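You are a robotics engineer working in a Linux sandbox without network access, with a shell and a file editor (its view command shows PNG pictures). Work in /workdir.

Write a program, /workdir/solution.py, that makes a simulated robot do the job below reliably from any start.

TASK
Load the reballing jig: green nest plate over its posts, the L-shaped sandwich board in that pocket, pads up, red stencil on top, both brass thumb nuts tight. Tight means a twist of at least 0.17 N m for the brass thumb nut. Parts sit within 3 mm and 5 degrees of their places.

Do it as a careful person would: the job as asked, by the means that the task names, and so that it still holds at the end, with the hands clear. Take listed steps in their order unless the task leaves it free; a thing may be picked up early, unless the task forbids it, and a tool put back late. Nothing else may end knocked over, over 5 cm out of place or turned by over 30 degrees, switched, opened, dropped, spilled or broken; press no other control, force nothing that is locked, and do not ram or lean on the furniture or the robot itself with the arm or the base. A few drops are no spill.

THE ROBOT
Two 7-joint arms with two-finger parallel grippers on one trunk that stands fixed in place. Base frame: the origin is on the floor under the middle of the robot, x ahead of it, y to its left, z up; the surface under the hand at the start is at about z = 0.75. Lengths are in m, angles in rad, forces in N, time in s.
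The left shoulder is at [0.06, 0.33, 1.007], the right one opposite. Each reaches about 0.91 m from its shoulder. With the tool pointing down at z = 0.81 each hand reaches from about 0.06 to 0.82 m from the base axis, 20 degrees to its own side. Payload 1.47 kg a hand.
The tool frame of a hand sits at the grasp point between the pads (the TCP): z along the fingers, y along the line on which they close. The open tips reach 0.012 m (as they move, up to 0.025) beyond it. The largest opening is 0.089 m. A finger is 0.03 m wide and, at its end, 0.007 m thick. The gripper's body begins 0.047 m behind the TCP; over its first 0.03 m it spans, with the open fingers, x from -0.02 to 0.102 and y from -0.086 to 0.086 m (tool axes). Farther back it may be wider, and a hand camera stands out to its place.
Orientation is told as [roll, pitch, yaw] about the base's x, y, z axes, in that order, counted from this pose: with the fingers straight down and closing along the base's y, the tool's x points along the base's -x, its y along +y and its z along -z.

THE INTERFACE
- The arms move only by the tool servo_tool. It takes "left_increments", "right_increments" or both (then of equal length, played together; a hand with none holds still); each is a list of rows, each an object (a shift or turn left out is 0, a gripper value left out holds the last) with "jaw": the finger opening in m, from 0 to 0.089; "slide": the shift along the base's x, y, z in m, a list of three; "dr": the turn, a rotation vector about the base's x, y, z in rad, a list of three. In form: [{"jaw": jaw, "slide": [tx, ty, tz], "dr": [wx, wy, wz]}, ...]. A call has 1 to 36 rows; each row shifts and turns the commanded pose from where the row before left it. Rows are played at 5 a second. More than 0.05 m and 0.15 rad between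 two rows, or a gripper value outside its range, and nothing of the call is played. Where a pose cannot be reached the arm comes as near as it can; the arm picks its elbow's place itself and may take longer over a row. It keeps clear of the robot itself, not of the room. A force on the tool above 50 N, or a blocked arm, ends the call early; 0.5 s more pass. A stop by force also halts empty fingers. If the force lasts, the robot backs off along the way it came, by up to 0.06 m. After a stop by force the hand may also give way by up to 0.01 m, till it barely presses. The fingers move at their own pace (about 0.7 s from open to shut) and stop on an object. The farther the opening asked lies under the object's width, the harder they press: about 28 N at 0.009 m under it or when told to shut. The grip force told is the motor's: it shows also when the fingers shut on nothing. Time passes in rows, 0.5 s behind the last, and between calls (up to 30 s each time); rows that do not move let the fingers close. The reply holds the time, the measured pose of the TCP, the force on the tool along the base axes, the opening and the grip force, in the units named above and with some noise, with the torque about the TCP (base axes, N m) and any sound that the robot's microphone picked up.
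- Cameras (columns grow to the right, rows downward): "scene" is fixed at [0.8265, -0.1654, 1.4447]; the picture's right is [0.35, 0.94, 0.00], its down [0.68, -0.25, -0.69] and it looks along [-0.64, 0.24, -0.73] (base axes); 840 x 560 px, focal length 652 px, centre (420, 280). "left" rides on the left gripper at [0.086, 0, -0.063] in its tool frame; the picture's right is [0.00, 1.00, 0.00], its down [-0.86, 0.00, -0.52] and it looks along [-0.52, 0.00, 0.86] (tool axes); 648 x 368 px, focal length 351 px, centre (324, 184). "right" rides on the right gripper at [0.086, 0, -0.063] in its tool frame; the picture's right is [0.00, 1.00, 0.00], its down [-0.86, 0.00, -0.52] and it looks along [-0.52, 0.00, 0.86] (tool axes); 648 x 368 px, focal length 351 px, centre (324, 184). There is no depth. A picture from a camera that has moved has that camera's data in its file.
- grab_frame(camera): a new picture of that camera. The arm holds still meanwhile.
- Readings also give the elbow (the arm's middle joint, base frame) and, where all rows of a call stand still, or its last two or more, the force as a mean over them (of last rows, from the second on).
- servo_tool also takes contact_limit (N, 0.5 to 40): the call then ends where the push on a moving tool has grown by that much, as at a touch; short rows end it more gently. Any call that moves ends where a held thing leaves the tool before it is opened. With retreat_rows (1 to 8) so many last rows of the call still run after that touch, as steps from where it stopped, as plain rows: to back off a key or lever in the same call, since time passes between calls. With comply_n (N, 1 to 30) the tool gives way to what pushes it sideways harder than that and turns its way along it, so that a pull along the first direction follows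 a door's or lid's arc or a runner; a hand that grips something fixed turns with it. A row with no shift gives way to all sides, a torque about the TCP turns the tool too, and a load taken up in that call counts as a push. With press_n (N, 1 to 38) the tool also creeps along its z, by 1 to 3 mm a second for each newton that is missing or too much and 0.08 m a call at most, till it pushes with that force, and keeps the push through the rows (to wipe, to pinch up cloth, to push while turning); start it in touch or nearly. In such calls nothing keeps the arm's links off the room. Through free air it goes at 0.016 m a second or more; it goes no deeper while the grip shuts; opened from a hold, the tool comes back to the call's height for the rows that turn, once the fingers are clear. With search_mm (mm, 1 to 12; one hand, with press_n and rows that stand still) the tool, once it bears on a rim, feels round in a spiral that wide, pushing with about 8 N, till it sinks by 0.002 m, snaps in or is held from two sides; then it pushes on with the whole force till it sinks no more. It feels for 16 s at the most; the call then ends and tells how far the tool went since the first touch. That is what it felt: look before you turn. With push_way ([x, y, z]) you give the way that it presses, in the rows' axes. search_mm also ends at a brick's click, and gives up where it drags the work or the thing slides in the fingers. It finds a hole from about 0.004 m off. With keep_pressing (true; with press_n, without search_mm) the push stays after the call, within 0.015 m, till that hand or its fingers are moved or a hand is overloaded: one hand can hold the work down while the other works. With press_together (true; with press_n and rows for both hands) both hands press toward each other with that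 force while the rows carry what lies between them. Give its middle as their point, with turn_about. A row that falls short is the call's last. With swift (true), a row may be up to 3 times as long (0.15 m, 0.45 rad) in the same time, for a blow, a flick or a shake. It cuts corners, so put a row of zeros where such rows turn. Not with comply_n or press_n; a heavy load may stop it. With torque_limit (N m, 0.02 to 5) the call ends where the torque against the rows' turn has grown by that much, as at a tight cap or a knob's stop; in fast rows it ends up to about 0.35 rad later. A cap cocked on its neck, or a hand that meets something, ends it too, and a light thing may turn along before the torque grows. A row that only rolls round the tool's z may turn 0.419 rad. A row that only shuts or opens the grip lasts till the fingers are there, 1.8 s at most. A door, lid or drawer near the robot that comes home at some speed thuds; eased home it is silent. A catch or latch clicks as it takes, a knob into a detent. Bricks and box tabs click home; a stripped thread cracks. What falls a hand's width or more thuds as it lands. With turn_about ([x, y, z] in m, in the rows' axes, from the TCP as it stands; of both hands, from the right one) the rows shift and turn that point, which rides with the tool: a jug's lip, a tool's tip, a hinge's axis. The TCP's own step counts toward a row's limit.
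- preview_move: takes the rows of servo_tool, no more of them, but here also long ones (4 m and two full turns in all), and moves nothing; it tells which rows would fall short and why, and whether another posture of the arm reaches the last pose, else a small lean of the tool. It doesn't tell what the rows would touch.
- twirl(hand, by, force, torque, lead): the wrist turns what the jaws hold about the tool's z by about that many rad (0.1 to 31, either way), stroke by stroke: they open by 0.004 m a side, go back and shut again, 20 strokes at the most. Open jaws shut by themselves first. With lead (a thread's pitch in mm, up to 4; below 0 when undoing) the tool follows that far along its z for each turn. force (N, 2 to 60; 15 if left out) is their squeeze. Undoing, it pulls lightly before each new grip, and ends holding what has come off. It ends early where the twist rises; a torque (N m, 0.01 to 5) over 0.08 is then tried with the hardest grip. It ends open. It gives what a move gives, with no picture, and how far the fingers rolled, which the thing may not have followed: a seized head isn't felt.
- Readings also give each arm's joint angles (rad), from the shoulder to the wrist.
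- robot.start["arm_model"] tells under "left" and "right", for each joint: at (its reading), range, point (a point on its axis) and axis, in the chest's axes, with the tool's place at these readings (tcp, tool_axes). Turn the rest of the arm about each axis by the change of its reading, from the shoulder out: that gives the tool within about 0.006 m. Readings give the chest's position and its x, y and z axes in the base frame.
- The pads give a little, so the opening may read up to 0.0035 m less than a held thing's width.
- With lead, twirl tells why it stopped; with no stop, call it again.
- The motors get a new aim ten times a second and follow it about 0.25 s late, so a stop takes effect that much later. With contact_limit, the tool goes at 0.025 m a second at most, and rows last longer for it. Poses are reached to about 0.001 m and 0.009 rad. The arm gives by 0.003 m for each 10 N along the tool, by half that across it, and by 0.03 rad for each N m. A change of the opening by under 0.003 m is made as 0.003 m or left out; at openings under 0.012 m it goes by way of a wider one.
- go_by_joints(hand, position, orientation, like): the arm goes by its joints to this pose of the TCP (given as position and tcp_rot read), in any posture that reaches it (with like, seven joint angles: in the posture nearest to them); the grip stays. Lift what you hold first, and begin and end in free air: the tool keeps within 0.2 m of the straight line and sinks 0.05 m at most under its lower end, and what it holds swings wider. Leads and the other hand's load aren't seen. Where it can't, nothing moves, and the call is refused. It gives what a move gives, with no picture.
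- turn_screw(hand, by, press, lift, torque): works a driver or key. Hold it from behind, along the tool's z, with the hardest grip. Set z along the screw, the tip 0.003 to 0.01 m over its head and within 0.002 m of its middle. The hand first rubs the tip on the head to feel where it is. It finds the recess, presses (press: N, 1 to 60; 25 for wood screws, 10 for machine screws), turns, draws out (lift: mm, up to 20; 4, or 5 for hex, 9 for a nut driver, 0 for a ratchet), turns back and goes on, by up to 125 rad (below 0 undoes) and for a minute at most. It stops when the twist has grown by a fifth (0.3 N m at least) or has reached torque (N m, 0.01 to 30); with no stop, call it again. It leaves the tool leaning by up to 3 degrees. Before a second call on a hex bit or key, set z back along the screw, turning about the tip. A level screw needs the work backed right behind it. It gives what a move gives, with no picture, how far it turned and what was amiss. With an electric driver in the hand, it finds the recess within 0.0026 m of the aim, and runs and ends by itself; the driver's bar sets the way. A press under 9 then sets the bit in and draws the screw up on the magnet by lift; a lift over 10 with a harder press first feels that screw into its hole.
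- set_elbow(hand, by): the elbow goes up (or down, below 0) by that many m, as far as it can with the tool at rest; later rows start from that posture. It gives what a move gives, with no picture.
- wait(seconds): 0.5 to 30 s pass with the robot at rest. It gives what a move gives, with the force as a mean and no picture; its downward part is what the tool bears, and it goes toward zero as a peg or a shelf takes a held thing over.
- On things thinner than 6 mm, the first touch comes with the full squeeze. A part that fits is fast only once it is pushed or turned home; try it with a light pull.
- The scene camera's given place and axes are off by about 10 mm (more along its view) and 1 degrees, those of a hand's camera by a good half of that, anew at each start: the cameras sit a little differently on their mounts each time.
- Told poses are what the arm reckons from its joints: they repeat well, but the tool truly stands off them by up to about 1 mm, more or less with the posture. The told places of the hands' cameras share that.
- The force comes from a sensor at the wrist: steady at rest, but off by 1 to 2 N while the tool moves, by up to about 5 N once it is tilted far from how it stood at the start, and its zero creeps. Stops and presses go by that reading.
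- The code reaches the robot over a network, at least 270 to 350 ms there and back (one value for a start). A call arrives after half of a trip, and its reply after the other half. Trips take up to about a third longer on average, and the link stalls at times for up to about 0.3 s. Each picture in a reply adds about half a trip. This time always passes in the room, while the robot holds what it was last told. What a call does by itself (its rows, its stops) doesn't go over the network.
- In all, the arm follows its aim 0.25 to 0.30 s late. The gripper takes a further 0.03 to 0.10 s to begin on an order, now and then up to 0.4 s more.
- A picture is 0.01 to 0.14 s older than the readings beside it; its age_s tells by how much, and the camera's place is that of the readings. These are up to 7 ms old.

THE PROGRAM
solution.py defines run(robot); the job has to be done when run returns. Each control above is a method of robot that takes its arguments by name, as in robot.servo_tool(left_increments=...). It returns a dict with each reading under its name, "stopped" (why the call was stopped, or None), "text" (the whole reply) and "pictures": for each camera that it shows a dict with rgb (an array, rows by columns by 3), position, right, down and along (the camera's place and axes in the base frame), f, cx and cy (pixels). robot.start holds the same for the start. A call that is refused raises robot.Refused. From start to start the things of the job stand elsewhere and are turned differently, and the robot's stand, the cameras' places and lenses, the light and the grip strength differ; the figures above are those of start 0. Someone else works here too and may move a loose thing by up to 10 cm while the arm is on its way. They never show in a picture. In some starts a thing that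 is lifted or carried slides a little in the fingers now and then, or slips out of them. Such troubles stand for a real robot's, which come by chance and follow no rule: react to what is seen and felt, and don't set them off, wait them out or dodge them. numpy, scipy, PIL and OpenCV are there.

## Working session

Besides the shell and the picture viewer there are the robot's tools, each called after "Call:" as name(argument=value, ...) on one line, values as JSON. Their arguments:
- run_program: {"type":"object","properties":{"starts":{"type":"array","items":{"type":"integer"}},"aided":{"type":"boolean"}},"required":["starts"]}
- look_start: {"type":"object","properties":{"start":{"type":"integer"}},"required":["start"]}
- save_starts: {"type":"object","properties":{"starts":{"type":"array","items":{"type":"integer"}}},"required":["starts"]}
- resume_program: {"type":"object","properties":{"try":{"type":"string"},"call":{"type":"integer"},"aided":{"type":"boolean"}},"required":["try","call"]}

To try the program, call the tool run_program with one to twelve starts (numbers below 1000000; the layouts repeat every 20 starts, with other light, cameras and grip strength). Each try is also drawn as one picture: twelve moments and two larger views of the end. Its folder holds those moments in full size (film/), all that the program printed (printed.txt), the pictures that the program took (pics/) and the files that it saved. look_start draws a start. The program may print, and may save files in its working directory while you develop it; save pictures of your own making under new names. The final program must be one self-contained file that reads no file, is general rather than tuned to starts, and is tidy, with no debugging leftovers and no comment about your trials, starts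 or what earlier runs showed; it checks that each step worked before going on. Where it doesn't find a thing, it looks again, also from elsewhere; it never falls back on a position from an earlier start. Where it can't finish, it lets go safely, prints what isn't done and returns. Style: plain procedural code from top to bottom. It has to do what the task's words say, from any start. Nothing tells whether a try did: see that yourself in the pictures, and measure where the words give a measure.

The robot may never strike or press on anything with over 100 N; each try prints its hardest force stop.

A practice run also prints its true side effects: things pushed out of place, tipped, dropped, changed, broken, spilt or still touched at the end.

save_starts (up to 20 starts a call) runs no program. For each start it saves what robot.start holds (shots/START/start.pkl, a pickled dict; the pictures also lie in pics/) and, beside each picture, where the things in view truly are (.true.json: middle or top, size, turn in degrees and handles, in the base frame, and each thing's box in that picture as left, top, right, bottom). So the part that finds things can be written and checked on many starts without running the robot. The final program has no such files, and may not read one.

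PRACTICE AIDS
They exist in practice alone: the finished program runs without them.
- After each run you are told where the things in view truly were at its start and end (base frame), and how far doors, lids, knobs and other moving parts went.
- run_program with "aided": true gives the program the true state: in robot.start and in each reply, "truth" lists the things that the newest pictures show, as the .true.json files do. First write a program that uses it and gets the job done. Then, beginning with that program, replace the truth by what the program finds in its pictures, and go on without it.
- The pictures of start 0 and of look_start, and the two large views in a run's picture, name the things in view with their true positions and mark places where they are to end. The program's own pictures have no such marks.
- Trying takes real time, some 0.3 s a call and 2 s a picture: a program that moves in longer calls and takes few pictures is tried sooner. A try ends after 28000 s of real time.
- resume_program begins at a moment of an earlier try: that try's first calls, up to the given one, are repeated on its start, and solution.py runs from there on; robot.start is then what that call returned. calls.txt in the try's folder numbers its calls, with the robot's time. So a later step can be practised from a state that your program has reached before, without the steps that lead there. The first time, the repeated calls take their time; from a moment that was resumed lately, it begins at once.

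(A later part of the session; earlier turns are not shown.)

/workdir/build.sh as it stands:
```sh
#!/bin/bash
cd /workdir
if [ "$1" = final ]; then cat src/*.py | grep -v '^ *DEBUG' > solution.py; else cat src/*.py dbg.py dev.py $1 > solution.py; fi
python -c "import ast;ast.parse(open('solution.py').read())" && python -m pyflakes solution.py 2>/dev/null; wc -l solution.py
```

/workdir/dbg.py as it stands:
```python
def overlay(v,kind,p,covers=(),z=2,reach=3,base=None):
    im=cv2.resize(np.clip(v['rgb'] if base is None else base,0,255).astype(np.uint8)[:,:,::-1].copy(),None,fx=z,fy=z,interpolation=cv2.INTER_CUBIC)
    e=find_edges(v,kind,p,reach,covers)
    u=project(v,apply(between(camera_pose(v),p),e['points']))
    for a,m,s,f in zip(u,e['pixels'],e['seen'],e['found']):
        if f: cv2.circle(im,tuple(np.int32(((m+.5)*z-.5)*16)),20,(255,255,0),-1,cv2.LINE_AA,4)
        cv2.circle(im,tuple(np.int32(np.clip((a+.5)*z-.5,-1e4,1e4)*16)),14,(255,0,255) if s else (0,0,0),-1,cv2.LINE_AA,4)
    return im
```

View /workdir/runs/044_start2003/film.png

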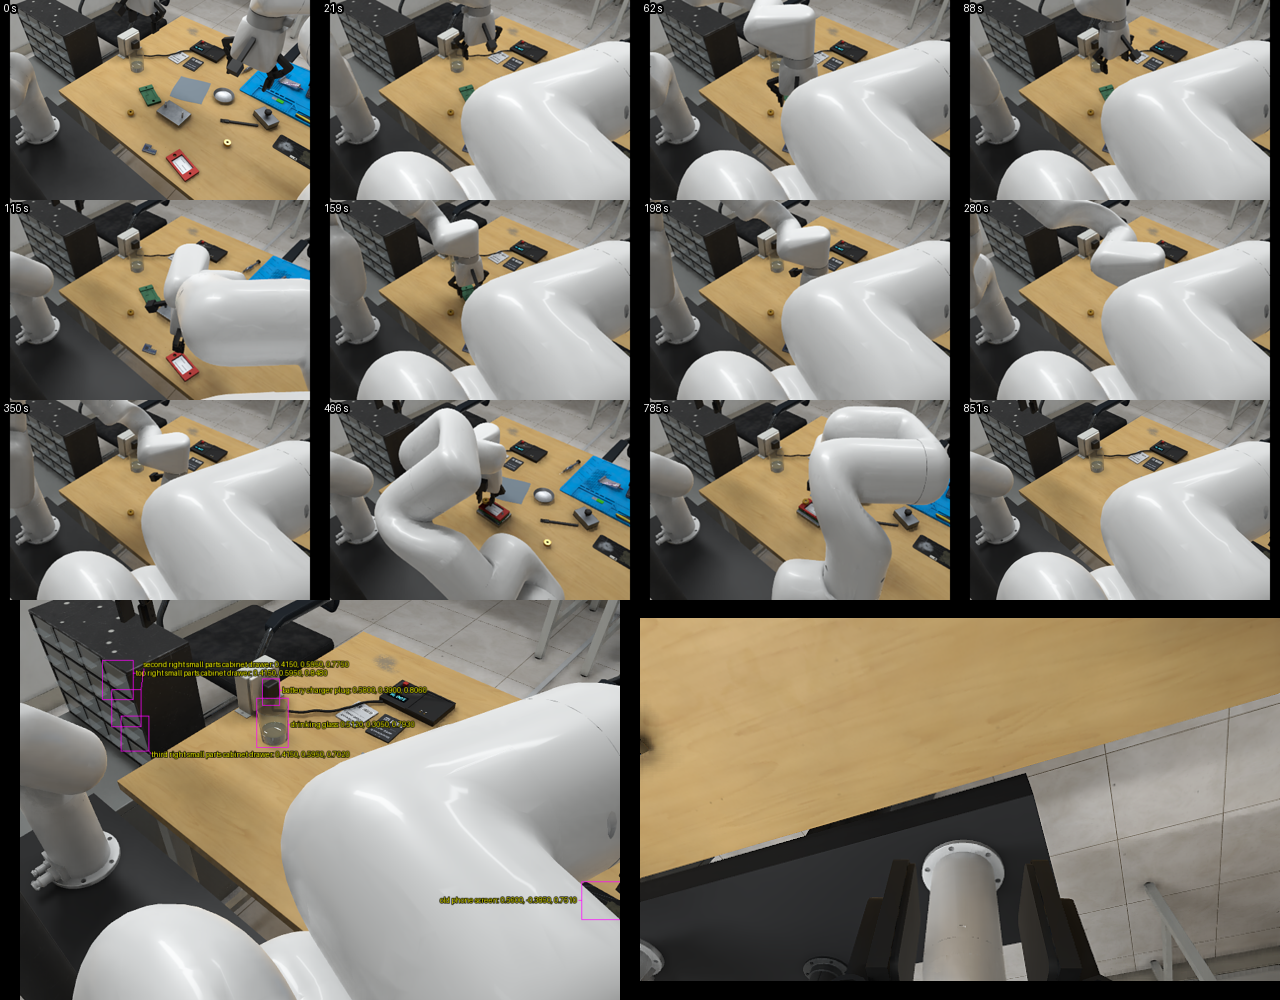

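```bash
cd /workdir; for s in 2003 3016 3017 3006; do echo == $s; grep -E 'survey|sweep|twirl|seated|lowered' runs/044_start$s/debug.txt | grep -v '^   \.' | cut -c1-220; done; for s in 2005 2011; do echo == $s; cat runs/042_start$s/printed.txt; ls runs/042_start$s runs/042_start$s/pics | head -20; wc -l runs/042_start$s/calls.txt; done
```

```text
== 2003
[16] survey ['nest', 'stencil'] ['stencil'] ['[424.7 165.7 750. ] [   0.      0.   -114.63]']
[21] sweep [0.48 0.17] ['stencil'] ['[424.7 165.7 750. ] [   0.      0.   -114.63]']
[28] sweep [0.48 0.17] ['stencil'] ['[424.7 165.7 750. ] [   0.      0.   -114.63]']
[38] sweep [0.32 0.17] ['stencil'] ['[424.7 165.7 750. ] [   0.      0.   -114.63]']
[45] sweep [0.32 0.17] [] ['[424.7 165.7 750. ] [   0.      0.   -114.63]', '[ 279.  -124.8  750. ] [ 0.    0.   75.91]']
[56] survey ['jig', 'board', 'nut 1', 'nut 2'] ['board', 'nut 2'] ['[410.3  29.6 750. ] [ 0.    0.   90.88]', '[308.3 149.9 750. ] [ 0.    0.   51.21]']
[62] sweep [0.32 0.  ] ['board'] ['[410.3  29.6 750. ] [ 0.    0.   90.88]', '[308.3 149.9 750. ] [ 0.    0.   51.21]', '[ 435.4 -190.9  750. ] [  0.     0.   -32.03]']
[69] sweep [0.32 0.  ] [] ['[410.3  29.6 750. ] [ 0.    0.   90.88]', '[248.9 -20.1 750. ] [  0.     0.   110.86]', '[308.3 149.9 750. ] [ 0.    0.   51.21]', '[ 435.4 -190.9  750. ] [  0.     0.   -32.03]']
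[206] lowered nest 0.0003
[213] #13 seated nest left [416.6  20.7 768.9] [ 0.46 -0.25 90.4 ] share 1.00 | [ 0.1 -0.3  0.9] [ 0.13 -0.45  0.08]
[265] lowered board 0.002
[272] #25 seated board left [416.6  20.6 774.1] [-0.24 -0.02 90.64] share 0.62 | [ 0.6 -0.2  0.1] [-0.16  0.14  0.22]
[350] lowered stencil -0.0002
[357] #36 seated stencil left [416.8  20.9 779.3] [ 0.39 -0.02 90.14] share 1.00 | [ 0.4 -0.1  0.3] [ 0.23 -0.26  0.02]
[407] lowered nut 1 0.0011
[466] twirl 13.003 6 None 0.22
[518] twirl 13.003 6 None 0.22
[570] twirl 12.514 6 the twist at the wrist rose to the torque asked for 0.22
[620] lowered nut 2 0.0002
[676] twirl 13.003 6 None 0.22
[728] twirl 13.003 6 None 0.22
[785] twirl 11.589 6 the twist at the wrist rose to the torque asked for 0.22
[813] twirl 2.007 2 None 0.35
[841] twirl 2.007 2 None 0.35
== 3016
[16] survey ['nest', 'stencil'] ['stencil'] ['[381.7 115.  750. ] [-0.    0.   18.42]']
[21] sweep [0.32 0.17] ['stencil'] ['[381.7 115.  750. ] [-0.    0.   18.42]']
[27] sweep [0.32 0.17] ['stencil'] ['[381.7 115.  750. ] [-0.    0.   18.42]']
[43] sweep [0.48 0.17] ['stencil'] ['[381.7 115.  750. ] [-0.    0.   18.42]']
[49] sweep [0.48 0.17] ['stencil'] ['[381.7 115.  750. ] [-0.    0.   18.42]']
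[57] sweep [0.32 0.  ] ['stencil'] ['[381.7 115.  750. ] [-0.    0.   18.42]']
[63] sweep [0.32 0.  ] [] ['[381.7 115.  750. ] [-0.    0.   18.42]', '[ 460.7 -222.1  750. ] [-0.    0.   48.18]']
[69] survey ['jig', 'board', 'nut 1', 'nut 2'] [] ['[449.  -53.7 750. ] [ 0.    0.   89.27]', '[356.9 -30.6 750. ] [   0.      0.   -111.77]', '[346.1 -94.5 750. ] [-0.    0.   33.49]', '[ 331.9 -147.7  750. ] [  0.     
[186] lowered nest 0.0002
[192] #9 seated nest left [464.9 -28.9 768.5] [-0.88  0.01 90.19] share 1.00 | [ 0.1 -0.7  0.5] [-0.55  0.57  0.09]
[242] lowered board 0.0022
[248] #19 seated board left [465.4 -29.7 774.2] [-0.34 -0.13 89.8 ] share 0.86 | [-0.9  0.1  0.2] [-0.3   0.14 -0.28]
[292] lowered stencil 0.0006
[298] #26 seated stencil right [463.5 -28.7 780.1] [ 0.13 -0.12 90.37] share 1.00 | [ 0.6 -0.1  1.1] [ 0.   -0.16  0.07]
[347] lowered nut 1 0.0033
[426] twirl 13.003 6 None 0.22
[481] twirl 13.003 6 None 0.22
[544] twirl 13.003 8 None 0.22
[565] twirl 0.017 2 the twist at the wrist rose to the torque asked for 0.22
[608] lowered nut 2 0.0031
[686] twirl 13.003 6 None 0.22
[740] twirl 13.003 6 None 0.22
[795] twirl 12.113 6 the twist at the wrist rose to the torque asked for 0.22
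[830] twirl 2.007 2 None 0.35
[860] twirl 2.007 2 None 0.35
== 3017
[16] survey ['nest', 'stencil'] ['stencil'] ['[426.8 207.7 750. ] [ -0.    -0.   -80.02]']
[21] sweep [0.48 0.17] ['stencil'] ['[426.8 207.7 750. ] [ -0.    -0.   -80.02]']
[28] sweep [0.48 0.17] ['stencil'] ['[426.8 207.7 750. ] [ -0.    -0.   -80.02]']
[37] sweep [0.32 0.17] ['stencil'] ['[426.8 207.7 750. ] [ -0.    -0.   -80.02]']
[43] sweep [0.32 0.17] [] ['[426.8 207.7 750. ] [ -0.    -0.   -80.02]', '[ 325.2 -161.1  750. ] [ 0.    0.   17.41]']
[54] survey ['jig', 'board', 'nut 1', 'nut 2'] ['board'] ['[405.4  35.  750. ] [ 0.   0.  90.4]', '[ 436.7 -111.2  750. ] [ 0.    0.   80.59]', '[305.7   5.7 750. ] [ 0.    0.   90.36]']
[60] sweep [0.32 0.  ] [] ['[405.4  35.  750. ] [ 0.   0.  90.4]', '[271.9 205.5 750. ] [ 0.   -0.   14.98]', '[ 436.7 -111.2  750. ] [ 0.    0.   80.59]', '[305.7   5.7 750. ] [ 0.    0.   90.36]']
[318] lowered nest 0.0003
[325] #23 seated nest left [414.3  68.9 768.3] [-0.56  0.05 90.01] share 1.00 | [-0.1 -0.8  0.3] [-0.32  0.39 -0.22]
[378] lowered board 0.0017
[384] #31 seated board right [414.3  69.6 773.9] [ 0.09  0.42 90.23] share 0.84 | [ 0.8 -0.1 -0.1] [0.32 0.21 0.1 ]
[493] lowered stencil -0.0002
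[499] #44 seated stencil right [414.4  69.9 779.4] [ 0.19  0.09 90.26] share 1.00 | [-0.  -0.1  0.4] [ 0.18 -0.06  0.36]
[551] lowered nut 1 0.0007
[605] twirl 13.003 6 None 0.22
[657] twirl 13.003 6 None 0.22
[712] twirl 12.113 6 the twist at the wrist rose to the torque asked for 0.22
[756] lowered nut 2 0.0026
[835] twirl 13.003 6 None 0.22
[889] twirl 13.003 6 None 0.22
[941] twirl 12.13 6 the twist at the wrist rose to the torque asked for 0.22
[976] twirl 2.007 2 None 0.35
[1007] twirl 2.007 3 None 0.35
== 3006
[15] survey ['nest', 'stencil'] [] ['[451.6 241.4 750. ] [ -0.    -0.   -90.67]', '[340.2 -71.  750. ] [  0.     0.   -43.16]']
[15] survey ['jig', 'board', 'nut 1', 'nut 2'] [] ['[422.3  64.9 750. ] [ 0.    0.   89.89]', '[291.7 190.7 750. ] [   0.     -0.   -117.98]', '[372.7 212.1 750. ] [  0.    0.  -71.2]', '[332.6  80.  750. ] [  0.     0. 
[146] lowered nest 0.0004
[153] #11 seated nest left [415.5  68.7 769.1] [ 0.6  -0.47 89.71] share 1.00 | [ 0.3 -0.1  1.1] [ 0.09 -0.68 -0.01]
[227] lowered board 0.0011
[234] #19 seated board left [415.4  67.3 773.6] [ 0.11 -0.56 89.5 ] share 0.90 | [-0.9  0.3 -0.4] [-0.29 -0.42 -0.2 ]
[283] lowered stencil 0.0009
[289] #26 seated stencil right [415.7  69.5 779.5] [ 0.14 -0.41 89.9 ] share 1.00 | [0.2 0.1 0.5] [-0.17 -0.35  0.07]
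[340] lowered nut 1 0.0034
[416] twirl 13.003 6 None 0.22
[473] twirl 13.003 6 None 0.22
[539] twirl 11.345 7 the twist at the wrist rose to the torque asked for 0.22
[591] lowered nut 2 0.0011
[646] twirl 13.003 6 None 0.22
[702] twirl 13.003 6 None 0.22
[758] twirl 11.537 6 the twist at the wrist rose to the torque asked for 0.22
[800] twirl 2.007 2 None 0.35
[828] twirl 2.007 2 None 0.35
== 2005
The left camera fits its views to 0.35 px.
The right camera fits its views to 0.53 px.
The nest is in its place.
The board is in its place.
The stencil doesn't sit right.
The stencil is in its place.
The nut 1 is in its place.
The nut 2 is in its place.
The jig is loaded and both nuts are tight.
runs/042_start2005:
calls.txt
film
film.png
pics
printed.txt
solution.py

runs/042_start2005/pics:
000_left.json
000_left.png
000_right.json
000_right.png
000_scene.json
000_scene.png
007_scene.json
007_scene.png
009_left.json
009_left.png
012_left.json
377 runs/042_start2005/calls.txt
== 2011
The left camera fits its views to 0.42 px.
The right camera fits its views to 0.20 px.
The nest doesn't sit right.
The nest is in its place.
The board is in its place.
The stencil is in its place.
The nut 1 is in its place.
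The nut 2 is in its place.
The jig is loaded and both nuts are tight.
runs/042_start2011:
calls.txt
film
film.png
pics
printed.txt
solution.py

runs/042_start2011/pics:
000_left.json
000_left.png
000_right.json
000_right.png
000_scene.json
000_scene.png
007_scene.json
007_scene.png
010_left.json
010_left.png
013_left.json
318 runs/042_start2011/calls.txt
```

```bash
cd /workdir; cut -c1-150 runs/042_start2011/calls.txt | sed -n '60,110p'; ls runs/042_start2011/pics/*.png | sed 's/.*\///' | tr '\n' ' '; echo; ls runs/042_start2005/pics/*.png | sed 's/.*\///' | tr '\n' ' '
```

```text
60 134.3 s grab_frame
61 136.1 s servo_tool
62 138.9 s servo_tool
63 139.2 s grab_frame
64 140.8 s servo_tool
65 142.0 s servo_tool
66 143.3 s servo_tool
67 144.6 s servo_tool
68 148.1 s servo_tool
69 149.4 s servo_tool
70 150.9 s servo_tool
71 151.9 s servo_tool
72 154.0 s servo_tool
73 160.1 s servo_tool
74 160.4 s grab_frame
75 161.9 s servo_tool
76 163.8 s servo_tool
77 165.1 s servo_tool
78 165.4 s grab_frame
79 167.7 s servo_tool
80 172.1 s servo_tool
81 173.4 s servo_tool
82 175.4 s servo_tool
83 176.6 s servo_tool
84 177.7 s servo_tool
85 179.2 s servo_tool
86 180.5 s servo_tool
87 181.7 s servo_tool
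88 182.1 s grab_frame
89 184.5 s servo_tool
90 184.8 s grab_frame
91 188.3 s servo_tool
92 188.6 s grab_frame
93 192.0 s servo_tool
94 192.3 s grab_frame
95 194.4 s servo_tool
96 194.7 s grab_frame
97 196.6 s servo_tool
98 199.4 s servo_tool
99 199.8 s grab_frame
100 202.1 s servo_tool
101 202.5 s grab_frame
102 204.8 s servo_tool
103 207.7 s servo_tool
104 208.0 s grab_frame
105 209.9 s servo_tool
106 213.2 s servo_tool
107 213.5 s grab_frame
108 217.0 s servo_tool
109 217.3 s grab_frame
110 220.5 s servo_tool
000_left.png 000_right.png 000_scene.png 007_scene.png 010_left.png 013_left.png 016_left.png 019_left.png 024_right.png 029_left.png 033_left.png 037_left.png 040_left.png 042_left.png 045_left.png 052_right.png 054_right.png 058_right.png 061_right.png 063_right.png 066_right.png 072_left.png 074_left.png 075_scene.png 078_left.png 082_left.png 096_left.png 100_left.png 112_left.png 114_left.png 116_left.png 119_left.png 121_left.png 124_left.png 126_left.png 130_left.png 134_left.png 136_left.png 138_left.png 142_left.png 144_left.png 146_left.png 148_left.png 151_left.png 154_left.png 168_left.png 173_left.png 175_left.png 182_left.png 186_left.png 189_left.png 201_left.png 209_left.png 216_left.png 220_left.png 223_left.png 237_left.png 244_left.png 249_left.png 255_left.png 263_left.png 271_left.png 279_left.png 284_left.png 290_left.png 293_left.png 296_left.png 308_left.png 312_left.png 314_left.png 318_left.png 326_left.png 334_left.png 342_left.png 348_left.png 350_left.png 357_left.png 
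000_left.png 000_right.png 000_scene.png 007_scene.png 009_left.png 012_left.png 016_left.png 018_left.png 021_left.png 023_left.png 031_right.png 033_right.png 037_right.png 040_right.png 042_right.png 045_right.png 052_left.png 054_left.png 055_scene.png 057_left.png 061_left.png 077_left.png 079_left.png 083_left.png 086_left.png 090_left.png 093_left.png 095_left.png 099_left.png 101_left.png 103_left.png 106_left.png 108_left.png 111_left.png 115_left.png 125_left.png 133_left.png 135_left.png 143_left.png 147_left.png 150_left.png 162_left.png 167_left.png 170_left.png 196_left.png 202_right.png 205_right.png 218_right.png 225_right.png 236_right.png 243_left.png 245_left.png 247_left.png 254_right.png 259_left.png 262_left.png 275_left.png 283_left.png 285_left.png 289_left.png 295_left.png 303_left.png 311_left.png 314_left.png 319_right.png 322_right.png 336_right.png 343_right.png 345_right.png 351_right.png 355_right.png 360_right.png 368_right.png 376_right.png 379_right.png 381_right.png 393_left.png 403_left.png 406_left.png 423_left.png 
```

```bash
cd /workdir; python - <<'E'
import cv2,numpy as np
def sheet(d,names,out):
    ims=[]
    for n in names:
        im=cv2.imread(f'runs/{d}/pics/{n}.png'); cv2.putText(im,n,(5,20),0,0.6,(0,255,255),2); ims.append(im)
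    cv2.imwrite(out,np.vstack([np.hstack(ims[i:i+2]) for i in range(0,len(ims),2)]))
sheet('042_start2011',['100_left','112_left','114_left','116_left','119_left','121_left'],'v/a.png')
E
./build.sh final; awk 'length>120' solution.py; python lint.py; grep -n 'DEBUG\|truth' solution.py; cp solution.py final_v8.py; cp -r src src_v8
```

```text
1740 solution.py
unused ['run'] dups []
run UNDEFINED {'trouble'}
```

View /workdir/v/a.png

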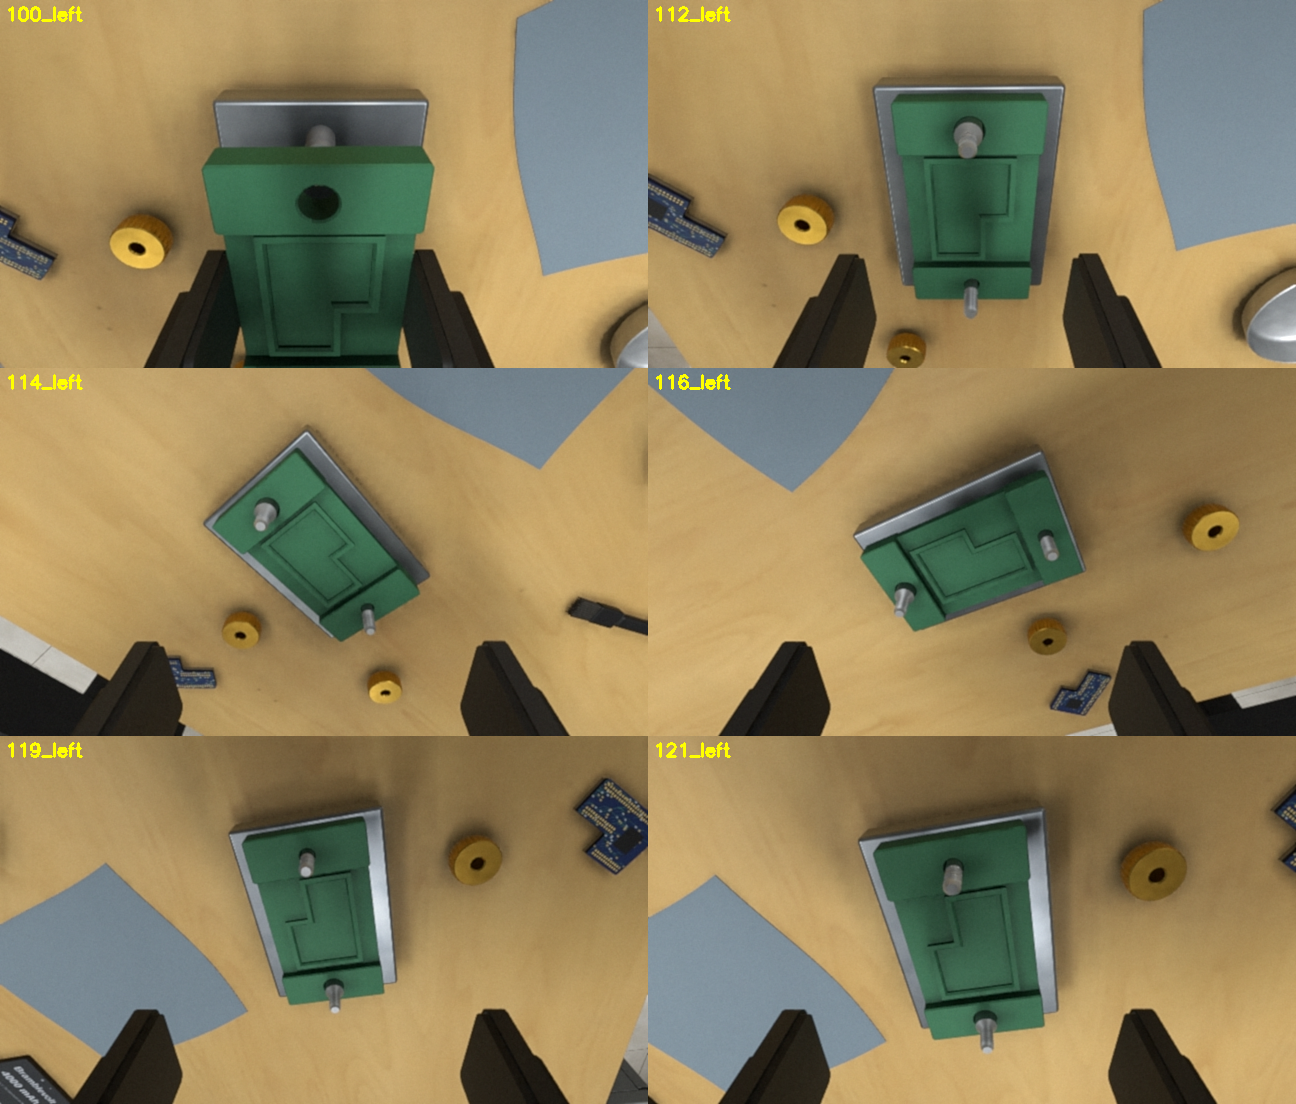

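Call:
run_program(starts=[2012,2013,2014,2015,2016,2017,2018,2019,2020,2021,2022,2023])

```text
start 2012: the program ran to its end; ended at 1000 s after 353 calls; force stops 0; side effects: none; picture: runs/045_start2012/film.png
truly, at the start (base frame, m): green nest plate middle [0.493, 0.147, 0.755], turned -162.0 degrees; sandwich board middle [0.366, 0.001, 0.752], turned 12.0 degrees; red stencil middle [0.45, -0.314, 0.754], turned -1.0 degrees; brass thumb nut middle [0.514, -0.223, 0.757], turned -26.0 degrees; brass thumb nut middle [0.432, -0.001, 0.757], turned -33.0 degrees; drinking glass middle [0.612, 0.255, 0.793], turned 90.0 degrees; reballing jig middle [0.515, -0.03, 0.774], turned -90.0 degrees; battery charger plug middle [0.68, 0.34, 0.806], turned 0.0 degrees; board brush middle [0.64, -0.228, 0.753], turned 121.0 degrees; polishing cloth middle [0.664, 0.007, 0.75], its own corners [[0.749, -0.034, 0.751], [0.703, 0.086, 0.75], [0.582, 0.046, 0.751], [0.628, -0.074, 0.75]], 100% lying open; battery charger cord middle [0.755, 0.243, 0.759]; press weight middle [0.715, -0.29, 0.776], turned 66.0 degrees; steel parts dish middle [0.715, -0.115, 0.758], turned 90.0 degrees; old phone screen middle [0.66, -0.435, 0.751], turned 90.0 degrees; spare battery middle [0.795, 0.175, 0.752], turned 86.0 degrees
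truly, at the end (base frame, m): green nest plate middle [0.514, -0.031, 0.773], turned -89.0 degrees; red stencil middle [0.514, -0.031, 0.783], turned -89.0 degrees; brass thumb nut middle [0.515, -0.07, 0.794], turned -111.0 degrees; brass thumb nut middle [0.513, 0.008, 0.794], turned -3.0 degrees
truly, parts that move: third right small parts cabinet drawer slides from 0 (shut) to 125 (open) mm: 0 at the start, 0 to 0 on the way, 0 at the end; second right small parts cabinet drawer slides from 0 (shut) to 125 (open) mm: 0 at the start, 0 to 0 on the way, 0 at the end; bottom right small parts cabinet drawer slides from 0 (shut) to 125 (open) mm: 0 at the start, 0 to 0 on the way, 0 at the end; charger switch slides from 0 (shut) to 10 (open) mm: 0 at the start, 0 to 0 on the way, 0 at the end; top right small parts cabinet drawer slides from 0 (shut) to 125 (open) mm: 0 at the start, 0 to 0 on the way, 0 at the end; third third small parts cabinet drawer slides from 0 (shut) to 125 (open) mm: 0 at the start, 0 to 0 on the way, 0 at the end
The left camera fits its views to 0.29 px.
The right camera fits its views to 0.32 px.
The nest has slipped out of the fingers.
The nest is in its place.
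The board is in its place.
The stencil is in its place.
The nut 1 is in its place.
The nut 2 is in its place.
The jig is loaded and both nuts are tight.

start 2013: the program ran to its end; ended at 735 s after 251 calls; force stops 0; side effects: none; picture: runs/045_start2013/film.png
truly, at the start (base frame, m): green nest plate middle [0.397, 0.24, 0.755], turned 162.0 degrees; sandwich board middle [0.389, 0.131, 0.752], turned -76.0 degrees; red stencil middle [0.419, -0.151, 0.754], turned 6.0 degrees; brass thumb nut middle [0.291, -0.071, 0.757], turned 155.0 degrees; brass thumb nut middle [0.317, -0.002, 0.757], turned 36.0 degrees; drinking glass middle [0.562, 0.355, 0.793], turned 90.0 degrees; reballing jig middle [0.465, 0.07, 0.774], turned -90.0 degrees; battery charger plug middle [0.63, 0.44, 0.806], turned 0.0 degrees; board brush middle [0.59, -0.128, 0.753], turned 121.0 degrees; polishing cloth middle [0.614, 0.106, 0.75], its own corners [[0.699, 0.066, 0.751], [0.653, 0.186, 0.75], [0.532, 0.146, 0.751], [0.578, 0.026, 0.75]], 100% lying open
truly, at the end (base frame, m): green nest plate middle [0.464, 0.07, 0.773], turned -89.0 degrees; red stencil middle [0.464, 0.07, 0.783], turned -90.0 degrees; brass thumb nut middle [0.464, 0.031, 0.794], turned 60.0 degrees; brass thumb nut middle [0.463, 0.109, 0.794], turned -47.0 degrees; drinking glass middle [0.562, 0.355, 0.793], turned 90.0 degrees
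The left camera fits its views to 0.36 px.
The right camera fits its views to 0.32 px.
The nest is in its place.
The board is in its place.
The stencil is in its place.
The nut 1 is in its place.
The nut 2 is in its place.
The jig is loaded and both nuts are tight.

start 2014: the program ran to its end; ended at 746 s after 267 calls; force stops 0; side effects: none; picture: runs/045_start2014/film.png
truly, at the start (base frame, m): green nest plate middle [0.398, 0.174, 0.755], turned -113.0 degrees; sandwich board middle [0.286, -0.022, 0.752], turned -44.0 degrees; red stencil middle [0.438, -0.213, 0.754], turned -89.0 degrees; brass thumb nut middle [0.363, -0.078, 0.757], turned -148.0 degrees; brass thumb nut middle [0.306, 0.162, 0.757], turned 108.0 degrees; board brush middle [0.54, -0.178, 0.753], turned 121.0 degrees; reballing jig middle [0.415, 0.02, 0.774], turned -90.0 degrees; press weight middle [0.615, -0.24, 0.776], turned 66.0 degrees; steel parts dish middle [0.615, -0.065, 0.758], turned 90.0 degrees; drinking glass middle [0.512, 0.305, 0.793], turned 90.0 degrees; polishing cloth middle [0.564, 0.056, 0.75], its own corners [[0.649, 0.016, 0.751], [0.603, 0.136, 0.75], [0.482, 0.096, 0.751], [0.528, -0.024, 0.75]], 100% lying open; old phone screen middle [0.56, -0.385, 0.751], turned 90.0 degrees; blunt opening shim middle [0.737, -0.23, 0.754], turned 90.0 degrees; battery charger plug middle [0.58, 0.39, 0.806], turned 0.0 degrees; yellow spudger middle [0.71, -0.353, 0.757], turned 90.0 degrees
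truly, at the end (base frame, m): green nest plate middle [0.417, 0.019, 0.773], turned -91.0 degrees; red stencil middle [0.417, 0.02, 0.783], turned -91.0 degrees; brass thumb nut middle [0.416, -0.019, 0.794], turned 152.0 degrees; brass thumb nut middle [0.417, 0.059, 0.794], turned -155.0 degrees; drinking glass middle [0.512, 0.305, 0.793], turned 90.0 degrees
truly, parts that move: charger switch slides from 0 (shut) to 10 (open) mm: 0 at the start, 0 to 0 on the way, 0 at the end; right mat lid turns from 0 (shut) to 150 (open) degrees: -0 at the start, -0 to -0 on the way, -0 at the end
The left camera fits its views to 0.29 px.
The right camera fits its views to 0.49 px.
The nest is in its place.
The board is in its place.
The stencil is in its place.
The nut 1 is in its place.
The nut 2 is in its place.
The jig is loaded and both nuts are tight.

start 2015: the program ran to its end; ended at 928 s after 330 calls; force stops 0; side effects: none; picture: runs/045_start2015/film.png
truly, at the start (base frame, m): green nest plate middle [0.329, 0.099, 0.755], turned 126.0 degrees; sandwich board middle [0.452, 0.086, 0.752], turned -160.0 degrees; red stencil middle [0.296, -0.234, 0.754], turned -160.0 degrees; brass thumb nut middle [0.267, -0.064, 0.757], turned -111.0 degrees; brass thumb nut middle [0.391, -0.164, 0.757], turned 62.0 degrees; drinking glass middle [0.512, 0.255, 0.793], turned 90.0 degrees; reballing jig middle [0.415, -0.03, 0.774], turned -90.0 degrees; polishing cloth middle [0.564, 0.006, 0.75], its own corners [[0.649, -0.034, 0.751], [0.603, 0.086, 0.75], [0.482, 0.046, 0.751], [0.528, -0.074, 0.75]], 100% lying open; battery charger plug middle [0.58, 0.34, 0.806], turned 0.0 degrees; battery charger cord middle [0.655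, 0.243, 0.759]; spare battery middle [0.695, 0.175, 0.752], turned 86.0 degrees; spare battery middle [0.7, 0.095, 0.752], turned 93.0 degrees; steel parts dish middle [0.615, -0.115, 0.758], turned 90.0 degrees; board brush middle [0.54, -0.228, 0.753], turned 121.0 degrees; press weight middle [0.615, -0.29, 0.776], turned 66.0 degrees; battery charger middle [0.817, 0.097, 0.758], turned 90.0 degrees
truly, at the end (base frame, m): green nest plate middle [0.415, -0.031, 0.773], turned -88.0 degrees; red stencil middle [0.415, -0.031, 0.783], turned -88.0 degrees; brass thumb nut middle [0.413, 0.008, 0.794], turned -159.0 degrees; brass thumb nut middle [0.416, -0.07, 0.794], turned -17.0 degrees; battery charger plug middle [0.58, 0.34, 0.806], turned 0.0 degrees; drinking glass middle [0.512, 0.255, 0.793], turned 90.0 degrees; old phone screen middle [0.56, -0.435, 0.751], turned 90.0 degrees; board brush middle [0.54, -0.228, 0.753], turned 121.0 degrees
The left camera fits its views to 0.34 px.
The right camera fits its views to 0.25 px.
The nest is in its place.
The board has slipped out of the fingers.
The board is in its place.
The stencil has slipped out of the fingers.
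The stencil is in its place.
The nut 1 is in its place.
The nut 2 is in its place.
The jig is loaded and both nuts are tight.

start 2016: the program ran to its end; ended at 855 s after 304 calls; force stops 0; side effects: none; picture: runs/045_start2016/film.png
truly, at the start (base frame, m): green nest plate middle [0.394, 0.141, 0.755], turned -161.0 degrees; sandwich board middle [0.37, -0.008, 0.752], turned 66.0 degrees; red stencil middle [0.461, -0.214, 0.754], turned -132.0 degrees; brass thumb nut middle [0.36, -0.074, 0.757], turned -160.0 degrees; brass thumb nut middle [0.346, -0.129, 0.757], turned 116.0 degrees; reballing jig middle [0.465, -0.03, 0.774], turned -90.0 degrees; drinking glass middle [0.562, 0.255, 0.793], turned 90.0 degrees; polishing cloth middle [0.614, 0.006, 0.75], its own corners [[0.699, -0.034, 0.751], [0.653, 0.086, 0.75], [0.532, 0.046, 0.751], [0.578, -0.074, 0.75]], 100% lying open; board brush middle [0.59, -0.228, 0.753], turned 121.0 degrees; battery charger plug middle [0.63, 0.34, 0.806], turned 0.0 degrees; press weight middle [0.665, -0.29, 0.776], turned 66.0 degrees; old phone screen middle [0.61, -0.435, 0.751], turned 90.0 degrees; battery charger cord middle [0.705, 0.243, 0.759]; spare battery middle [0.75, 0.095, 0.752], turned 93.0 degrees; spare battery middle [0.745, 0.175, 0.752], turned 86.0 degrees; steel parts dish middle [0.665, -0.115, 0.758], turned 90.0 degrees
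truly, at the end (base frame, m): green nest plate middle [0.464, -0.03, 0.773], turned -92.0 degrees; red stencil middle [0.464, -0.03, 0.783], turned -92.0 degrees; brass thumb nut middle [0.465, 0.009, 0.794], turned 104.0 degrees; brass thumb nut middle [0.463, -0.069, 0.794], turned 5.0 degrees; drinking glass middle [0.562, 0.255, 0.793], turned 90.0 degrees; battery charger plug middle [0.63, 0.34, 0.806], turned 0.0 degrees; old phone screen middle [0.61, -0.435, 0.751], turned 90.0 degrees
truly, parts that move: third right small parts cabinet drawer slides from 0 (shut) to 125 (open) mm: 0 at the start, 0 to 0 on the way, 0 at the end; charger switch slides from 0 (shut) to 10 (open) mm: 0 at the start, 0 to 0 on the way, 0 at the end
The left camera fits its views to 0.33 px.
The right camera fits its views to 0.20 px.
The nest is in its place.
The board is in its place.
The stencil is in its place.
The nut 1 is in its place.
The nut 2 is in its place.
The jig is loaded and both nuts are tight.

start 2017: the program ran to its end; ended at 836 s after 296 calls; force stops 0; side effects: none; picture: runs/045_start2017/film.png
truly, at the start (base frame, m): green nest plate middle [0.438, 0.254, 0.755], turned -82.0 degrees; sandwich board middle [0.272, 0.21, 0.752], turned -165.0 degrees; red stencil middle [0.32, -0.162, 0.754], turned 17.0 degrees; brass thumb nut middle [0.312, 0.04, 0.757], turned -157.0 degrees; brass thumb nut middle [0.446, -0.081, 0.757], turned 77.0 degrees; reballing jig middle [0.415, 0.07, 0.774], turned -90.0 degrees; drinking glass middle [0.512, 0.355, 0.793], turned 90.0 degrees; board brush middle [0.54, -0.128, 0.753], turned 121.0 degrees; battery charger plug middle [0.58, 0.44, 0.806], turned 0.0 degrees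; steel parts dish middle [0.615, -0.015, 0.758], turned 90.0 degrees; polishing cloth middle [0.564, 0.106, 0.75], its own corners [[0.649, 0.066, 0.751], [0.603, 0.186, 0.75], [0.482, 0.146, 0.751], [0.528, 0.026, 0.75]], 100% lying open; press weight middle [0.615, -0.19, 0.776], turned 66.0 degrees; battery charger cord middle [0.655, 0.343, 0.759]; old phone screen middle [0.56, -0.335, 0.751], turned 90.0 degrees
truly, at the end (base frame, m): green nest plate middle [0.415, 0.069, 0.773], turned -91.0 degrees; red stencil middle [0.415, 0.069, 0.783], turned -92.0 degrees; brass thumb nut middle [0.416, 0.108, 0.794], turned -132.0 degrees; brass thumb nut middle [0.414, 0.03, 0.794], turned -11.0 degrees; drinking glass middle [0.512, 0.355, 0.793], turned 90.0 degrees
truly, parts that move: third right small parts cabinet drawer slides from 0 (shut) to 125 (open) mm: 0 at the start, 0 to 0 on the way, 0 at the end; charger switch slides from 0 (shut) to 10 (open) mm: 0 at the start, 0 to 0 on the way, 0 at the end; bottom right small parts cabinet drawer slides from 0 (shut) to 125 (open) mm: 0 at the start, 0 to 0 on the way, 0 at the end
The left camera fits its views to 0.37 px.
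The right camera fits its views to 0.28 px.
The nest is in its place.
The board is in its place.
The stencil is in its place.
The nut 1 is in its place.
The nut 2 is in its place.
The jig is loaded and both nuts are tight.

start 2018: the program ran to its end; ended at 877 s after 324 calls; force stops 0; side effects: none; picture: runs/045_start2018/film.png
truly, at the start (base frame, m): green nest plate middle [0.351, 0.171, 0.755], turned -100.0 degrees; sandwich board middle [0.47, -0.194, 0.752], turned -67.0 degrees; red stencil middle [0.451, -0.107, 0.754], turned 10.0 degrees; brass thumb nut middle [0.428, 0.211, 0.757], turned 47.0 degrees; brass thumb nut middle [0.488, 0.164, 0.757], turned -126.0 degrees; board brush middle [0.59, -0.128, 0.753], turned 121.0 degrees; reballing jig middle [0.465, 0.07, 0.774], turned -90.0 degrees; press weight middle [0.665, -0.19, 0.776], turned 66.0 degrees; drinking glass middle [0.562, 0.355, 0.793], turned 90.0 degrees; steel parts dish middle [0.665, -0.015, 0.758], turned 90.0 degrees; old phone screen middle [0.61, -0.335, 0.751], turned 90.0 degrees; polishing cloth middle [0.614, 0.106, 0.75], its own corners [[0.699, 0.066, 0.751], [0.653, 0.186, 0.75], [0.532, 0.146, 0.751], [0.578, 0.026, 0.75]], 100% lying open; battery charger plug middle [0.63, 0.44, 0.806], turned 0.0 degrees; blunt opening shim middle [0.787, -0.181, 0.754], turned 90.0 degrees; yellow spudger middle [0.76, -0.303, 0.757], turned 90.0 degrees; battery charger cord middle [0.705, 0.343, 0.759]
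truly, at the end (base frame, m): green nest plate middle [0.465, 0.071, 0.773], turned -88.0 degrees; red stencil middle [0.465, 0.071, 0.783], turned -88.0 degrees; brass thumb nut middle [0.463, 0.109, 0.794], turned 114.0 degrees; brass thumb nut middle [0.466, 0.031, 0.794], turned -38.0 degrees; old phone screen middle [0.61, -0.335, 0.751], turned 90.0 degrees
The left camera fits its views to 0.32 px.
The right camera fits its views to 0.23 px.
The nest has slipped out of the fingers.
The nest is in its place.
The board is in its place.
The stencil is in its place.
The nut 1 is in its place.
The nut 2 is in its place.
The jig is loaded and both nuts are tight.

start 2019: the program ran to its end; ended at 959 s after 353 calls; force stops 0; side effects: none; picture: runs/045_start2019/film.png
truly, at the start (base frame, m): green nest plate middle [0.691, 0.187, 0.755], turned -103.0 degrees; sandwich board middle [0.609, 0.197, 0.752], turned 149.0 degrees; red stencil middle [0.653, -0.225, 0.754], turned 174.0 degrees; brass thumb nut middle [0.612, 0.065, 0.757], turned -150.0 degrees; brass thumb nut middle [0.578, -0.059, 0.757], turned 77.0 degrees; reballing jig middle [0.715, 0.02, 0.774], turned -90.0 degrees
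truly, at the end (base frame, m): green nest plate middle [0.709, 0.015, 0.773], turned -92.0 degrees; red stencil middle [0.709, 0.015, 0.783], turned -92.0 degrees; brass thumb nut middle [0.71, 0.053, 0.794], turned -142.0 degrees; brass thumb nut middle [0.707, -0.025, 0.794], turned 23.0 degrees
truly, parts that move: second right small parts cabinet drawer slides from 0 (shut) to 125 (open) mm: 0 at the start, 0 to 0 on the way, 0 at the end; third right small parts cabinet drawer slides from 0 (shut) to 125 (open) mm: 0 at the start, 0 to 0 on the way, 0 at the end; bottom right small parts cabinet drawer slides from 0 (shut) to 125 (open) mm: 0 at the start, 0 to 0 on the way, 0 at the end; third third small parts cabinet drawer slides from 0 (shut) to 125 (open) mm: 0 at the start, 0 to 0 on the way, 0 at the end
The left camera fits its views to 0.22 px.
The right camera fits its views to 0.31 px.
The nest is in its place.
The board is in its place.
The stencil is in its place.
The nut 1 is in its place.
The nut 2 has slipped out of the fingers.
The nut 2 is in its place.
The jig is loaded and both nuts are tight.

start 2020: the program ran to its end; ended at 948 s after 335 calls; force stops 0; side effects: none; picture: runs/045_start2020/film.png
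truly, at the start (base frame, m): green nest plate middle [0.326, 0.09, 0.755], turned -95.0 degrees; sandwich board middle [0.456, -0.174, 0.752], turned -45.0 degrees; red stencil middle [0.296, -0.083, 0.754], turned -177.0 degrees; brass thumb nut middle [0.257, 0.042, 0.757], turned -71.0 degrees; brass thumb nut middle [0.425, 0.125, 0.757], turned 32.0 degrees; drinking glass middle [0.512, 0.305, 0.793], turned 90.0 degrees; board brush middle [0.54, -0.178, 0.753], turned 121.0 degrees; reballing jig middle [0.415, 0.02, 0.774], turned -90.0 degrees; battery charger plug middle [0.58, 0.39, 0.806], turned 0.0 degrees; press weight middle [0.615, -0.24, 0.776], turned 66.0 degrees; steel parts dish middle [0.615, -0.065, 0.758], turned 90.0 degrees; polishing cloth middle [0.564, 0.056, 0.75], its own corners [[0.649, 0.016, 0.751], [0.603, 0.136, 0.75], [0.482, 0.096, 0.751], [0.528, -0.024, 0.75]], 100% lying open; battery charger cord middle [0.655, 0.293, 0.759]; old phone screen middle [0.56, -0.385, 0.751], turned 90.0 degrees; spare battery middle [0.695, 0.225, 0.752], turned 86.0 degrees; spare battery middle [0.7, 0.145, 0.752], turned 93.0 degrees
truly, at the end (base frame, m): green nest plate middle [0.413, 0.022, 0.773], turned -88.0 degrees; red stencil middle [0.413, 0.023, 0.783], turned -88.0 degrees; brass thumb nut middle [0.414, -0.017, 0.794], turned -5.0 degrees; brass thumb nut middle [0.412, 0.061, 0.794], turned 107.0 degrees; drinking glass middle [0.512, 0.305, 0.793], turned 90.0 degrees; old phone screen middle [0.56, -0.385, 0.751], turned 90.0 degrees
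The left camera fits its views to 0.28 px.
The right camera fits its views to 0.39 px.
The nest has slipped out of the fingers.
The nest is in its place.
The board is in its place.
The stencil is in its place.
The nut 1 is in its place.
The nut 2 has slipped out of the fingers.
The nut 2 is in its place.
The jig is loaded and both nuts are tight.

start 2021: the program ran to its end; ended at 925 s after 306 calls; force stops 0; side effects: none; picture: runs/045_start2021/film.png
truly, at the start (base frame, m): green nest plate middle [0.377, 0.17, 0.755], turned 15.0 degrees; sandwich board middle [0.482, 0.176, 0.752], turned 120.0 degrees; red stencil middle [0.471, -0.241, 0.754], turned -10.0 degrees; brass thumb nut middle [0.406, -0.098, 0.757], turned -179.0 degrees; brass thumb nut middle [0.322, 0.01, 0.757], turned -49.0 degrees; drinking glass middle [0.562, 0.305, 0.793], turned 90.0 degrees; board brush middle [0.59, -0.178, 0.753], turned 121.0 degrees; battery charger plug middle [0.63, 0.39, 0.806], turned 0.0 degrees; press weight middle [0.665, -0.24, 0.776], turned 66.0 degrees; old phone screen middle [0.61, -0.385, 0.751], turned 90.0 degrees; reballing jig middle [0.465, 0.02, 0.774], turned -90.0 degrees; battery charger cord middle [0.705, 0.293, 0.759]; polishing cloth middle [0.614, 0.056, 0.75], its own corners [[0.699, 0.016, 0.751], [0.653, 0.136, 0.75], [0.532, 0.096, 0.751], [0.578, -0.024, 0.75]], 100% lying open; steel parts dish middle [0.665, -0.065, 0.758], turned 90.0 degrees; spare battery middle [0.745, 0.225, 0.752], turned 86.0 degrees; yellow spudger middle [0.76, -0.353, 0.757], turned 90.0 degrees
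truly, at the end (base frame, m): green nest plate middle [0.464, 0.021, 0.773], turned -91.0 degrees; red stencil middle [0.465, 0.02, 0.783], turned -91.0 degrees; brass thumb nut middle [0.464, -0.019, 0.794], turned 126.0 degrees; brass thumb nut middle [0.465, 0.059, 0.794], turned -80.0 degrees; drinking glass middle [0.562, 0.305, 0.793], turned 90.0 degrees; old phone screen middle [0.61, -0.385, 0.751], turned 90.0 degrees
truly, parts that move: second right small parts cabinet drawer slides from 0 (shut) to 125 (open) mm: 0 at the start, 0 to 0 on the way, 0 at the end; third right small parts cabinet drawer slides from 0 (shut) to 125 (open) mm: 0 at the start, 0 to 0 on the way, 0 at the end; bottom right small parts cabinet drawer slides from 0 (shut) to 125 (open) mm: 0 at the start, 0 to 0 on the way, 0 at the end; third third small parts cabinet drawer slides from 0 (shut) to 125 (open) mm: 0 at the start, 0 to 0 on the way, 0 at the end
The left camera fits its views to 0.31 px.
The right camera fits its views to 0.18 px.
The nest is in its place.
The board is in its place.
The stencil is in its place.
The nut 1 is in its place.
The nut 2 is in its place.
The jig is loaded and both nuts are tight.

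start 2022: the program ran to its end; ended at 1437 s after 586 calls; force stops 0; side effects: none; picture: runs/045_start2022/film.png
truly, at the start (base frame, m): green nest plate middle [0.476, 0.181, 0.755], turned -111.0 degrees; sandwich board middle [0.37, 0.189, 0.752], turned 103.0 degrees; red stencil middle [0.502, -0.194, 0.754], turned 90.0 degrees; brass thumb nut middle [0.339, -0.103, 0.757], turned -175.0 degrees; brass thumb nut middle [0.44, -0.092, 0.757], turned 5.0 degrees; board brush middle [0.59, -0.178, 0.753], turned 121.0 degrees; reballing jig middle [0.465, 0.02, 0.774], turned -90.0 degrees; press weight middle [0.665, -0.24, 0.776], turned 66.0 degrees; steel parts dish middle [0.665, -0.065, 0.758], turned 90.0 degrees; old phone screen middle [0.61, -0.385, 0.751], turned 90.0 degrees; drinking glass middle [0.562, 0.305, 0.793], turned 90.0 degrees; polishing cloth middle [0.614, 0.056, 0.75], its own corners [[0.699, 0.016, 0.751], [0.653, 0.136, 0.75], [0.532, 0.096, 0.751], [0.578, -0.024, 0.75]], 100% lying open
truly, at the end (base frame, m): green nest plate middle [0.465, 0.019, 0.773], turned -91.0 degrees; red stencil middle [0.465, 0.019, 0.783], turned -91.0 degrees; brass thumb nut middle [0.465, -0.02, 0.794], turned -122.0 degrees; brass thumb nut middle [0.466, 0.058, 0.794], turned 158.0 degrees; old phone screen middle [0.61, -0.385, 0.751], turned 90.0 degrees
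truly, parts that move: right mat lid turns from 0 (shut) to 150 (open) degrees: -0 at the start, -0 to -0 on the way, -0 at the end
The left camera fits its views to 0.34 px.
The right camera fits its views to 0.68 px.
The nest is in its place.
The board stopped 3 mm short.
The board stopped 3 mm short.
The board is in its place.
The stencil has slipped out of the fingers.
The stencil is in its place.
The nut 1 has slipped out of the fingers.
The nut 1 has slipped out of the fingers.
The nut 1 is in its place.
The nut 2 has slipped out of the fingers.
The nut 2 is in its place.
The jig is loaded and both nuts are tight.

start 2023: the program ran to its end; ended at 788 s after 282 calls; force stops 0; side effects: none; picture: runs/045_start2023/film.png
truly, at the start (base frame, m): green nest plate middle [0.43, 0.154, 0.755], turned 65.0 degrees; sandwich board middle [0.25, -0.017, 0.752], turned -69.0 degrees; red stencil middle [0.274, -0.132, 0.754], turned -104.0 degrees; brass thumb nut middle [0.435, -0.194, 0.757], turned -160.0 degrees; brass thumb nut middle [0.315, 0.141, 0.757], turned -83.0 degrees; board brush middle [0.54, -0.178, 0.753], turned 121.0 degrees; reballing jig middle [0.415, 0.02, 0.774], turned -90.0 degrees; press weight middle [0.615, -0.24, 0.776], turned 66.0 degrees; drinking glass middle [0.512, 0.305, 0.793], turned 90.0 degrees; old phone screen middle [0.56, -0.385, 0.751], turned 90.0 degrees; polishing cloth middle [0.564, 0.056, 0.75], its own corners [[0.649, 0.016, 0.751], [0.603, 0.136, 0.75], [0.482, 0.096, 0.751], [0.528, -0.024, 0.75]], 100% lying open; steel parts dish middle [0.615, -0.065, 0.758], turned 90.0 degrees; battery charger plug middle [0.58, 0.39, 0.806], turned 0.0 degrees
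truly, at the end (base frame, m): green nest plate middle [0.415, 0.02, 0.773], turned -90.0 degrees; red stencil middle [0.414, 0.02, 0.783], turned -90.0 degrees; brass thumb nut middle [0.414, -0.019, 0.794], turned 125.0 degrees; brass thumb nut middle [0.414, 0.059, 0.794], turned 15.0 degrees; drinking glass middle [0.512, 0.305, 0.793], turned 90.0 degrees; battery charger plug middle [0.58, 0.39, 0.806], turned 0.0 degrees
truly, parts that move: charger switch slides from 0 (shut) to 10 (open) mm: 0 at the start, 0 to 0 on the way, 0 at the end
The left camera fits its views to 0.35 px.
The right camera fits its views to 0.18 px.
The nest is in its place.
The board is in its place.
The stencil is in its place.
The nut 1 is in its place.
The nut 2 is in its place.
The jig is loaded and both nuts are tight.
```

```bash
cd /workdir; cmp solution.py final_v8.py && cmp solution.py runs/045_start2012/solution.py && echo same; cat > t35.py <<'E'
import cv2,glob,numpy as np
tiles=[]
for s in range(2012,2024):
    best=None
    for f in sorted(glob.glob(f'runs/045_start{s}/pics/*.png')):
        if 'scene' in f: continue
        im=cv2.imread(f); h=cv2.cvtColor(cv2.GaussianBlur(im,(0,0),1.2),cv2.COLOR_BGR2HSV)
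        green=((h[...,0]>55)&(h[...,0]<95)&(h[...,1]>90)).astype(np.uint8)
        blue=((h[...,0]>100)&(h[...,0]<130)&(h[...,1]>70))
        cs,_=cv2.findContours(cv2.morphologyEx(green,cv2.MORPH_CLOSE,np.ones((9,9),np.uint8)),cv2.RETR_EXTERNAL,cv2.CHAIN_APPROX_SIMPLE)
        if not cs: continue
        c=cv2.convexHull(max(cs,key=cv2.contourArea)); m=np.zeros(green.shape,np.uint8); cv2.fillPoly(m,[c],1)
        b=blue&(m>0)
        x,y,w,hh=cv2.boundingRect(c)
        if m.sum()>15000 and b.sum()>0.04*m.sum() and green[m>0].mean()>0.6:
            best=(f,im,np.argwhere(b).mean(axis=0))
    f,im,(cy,cx)=best
    M=np.array([[1.9,0,160-1.9*cx],[0,1.9,180-1.9*cy]])
    t=cv2.warpAffine(im,M,(320,360),flags=cv2.INTER_CUBIC); cv2.putText(t,f'{s} {f.split("/")[-1][:-4]}',(4,18),0,0.6,(0,255,255),2); tiles.append(t)
cv2.imwrite('v/boards.png',np.vstack([np.hstack(tiles[i:i+4]) for i in range(0,12,4)]))
E
python t35.py; grep -h twirl runs/045_start2022/calls.txt | head -12; tail -n 3 runs/045_start2022/calls.txt
```

```text
same
436 899.1 s twirl
442 955.3 s twirl
449 1011.7 s twirl
547 1258.2 s twirl
551 1311.6 s twirl
558 1367.5 s twirl
573 1396.6 s twirl
583 1427.6 s twirl
584 1429.6 s servo_tool
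585 1435.3 s servo_tool
586 1437.1 s go_by_joints
```

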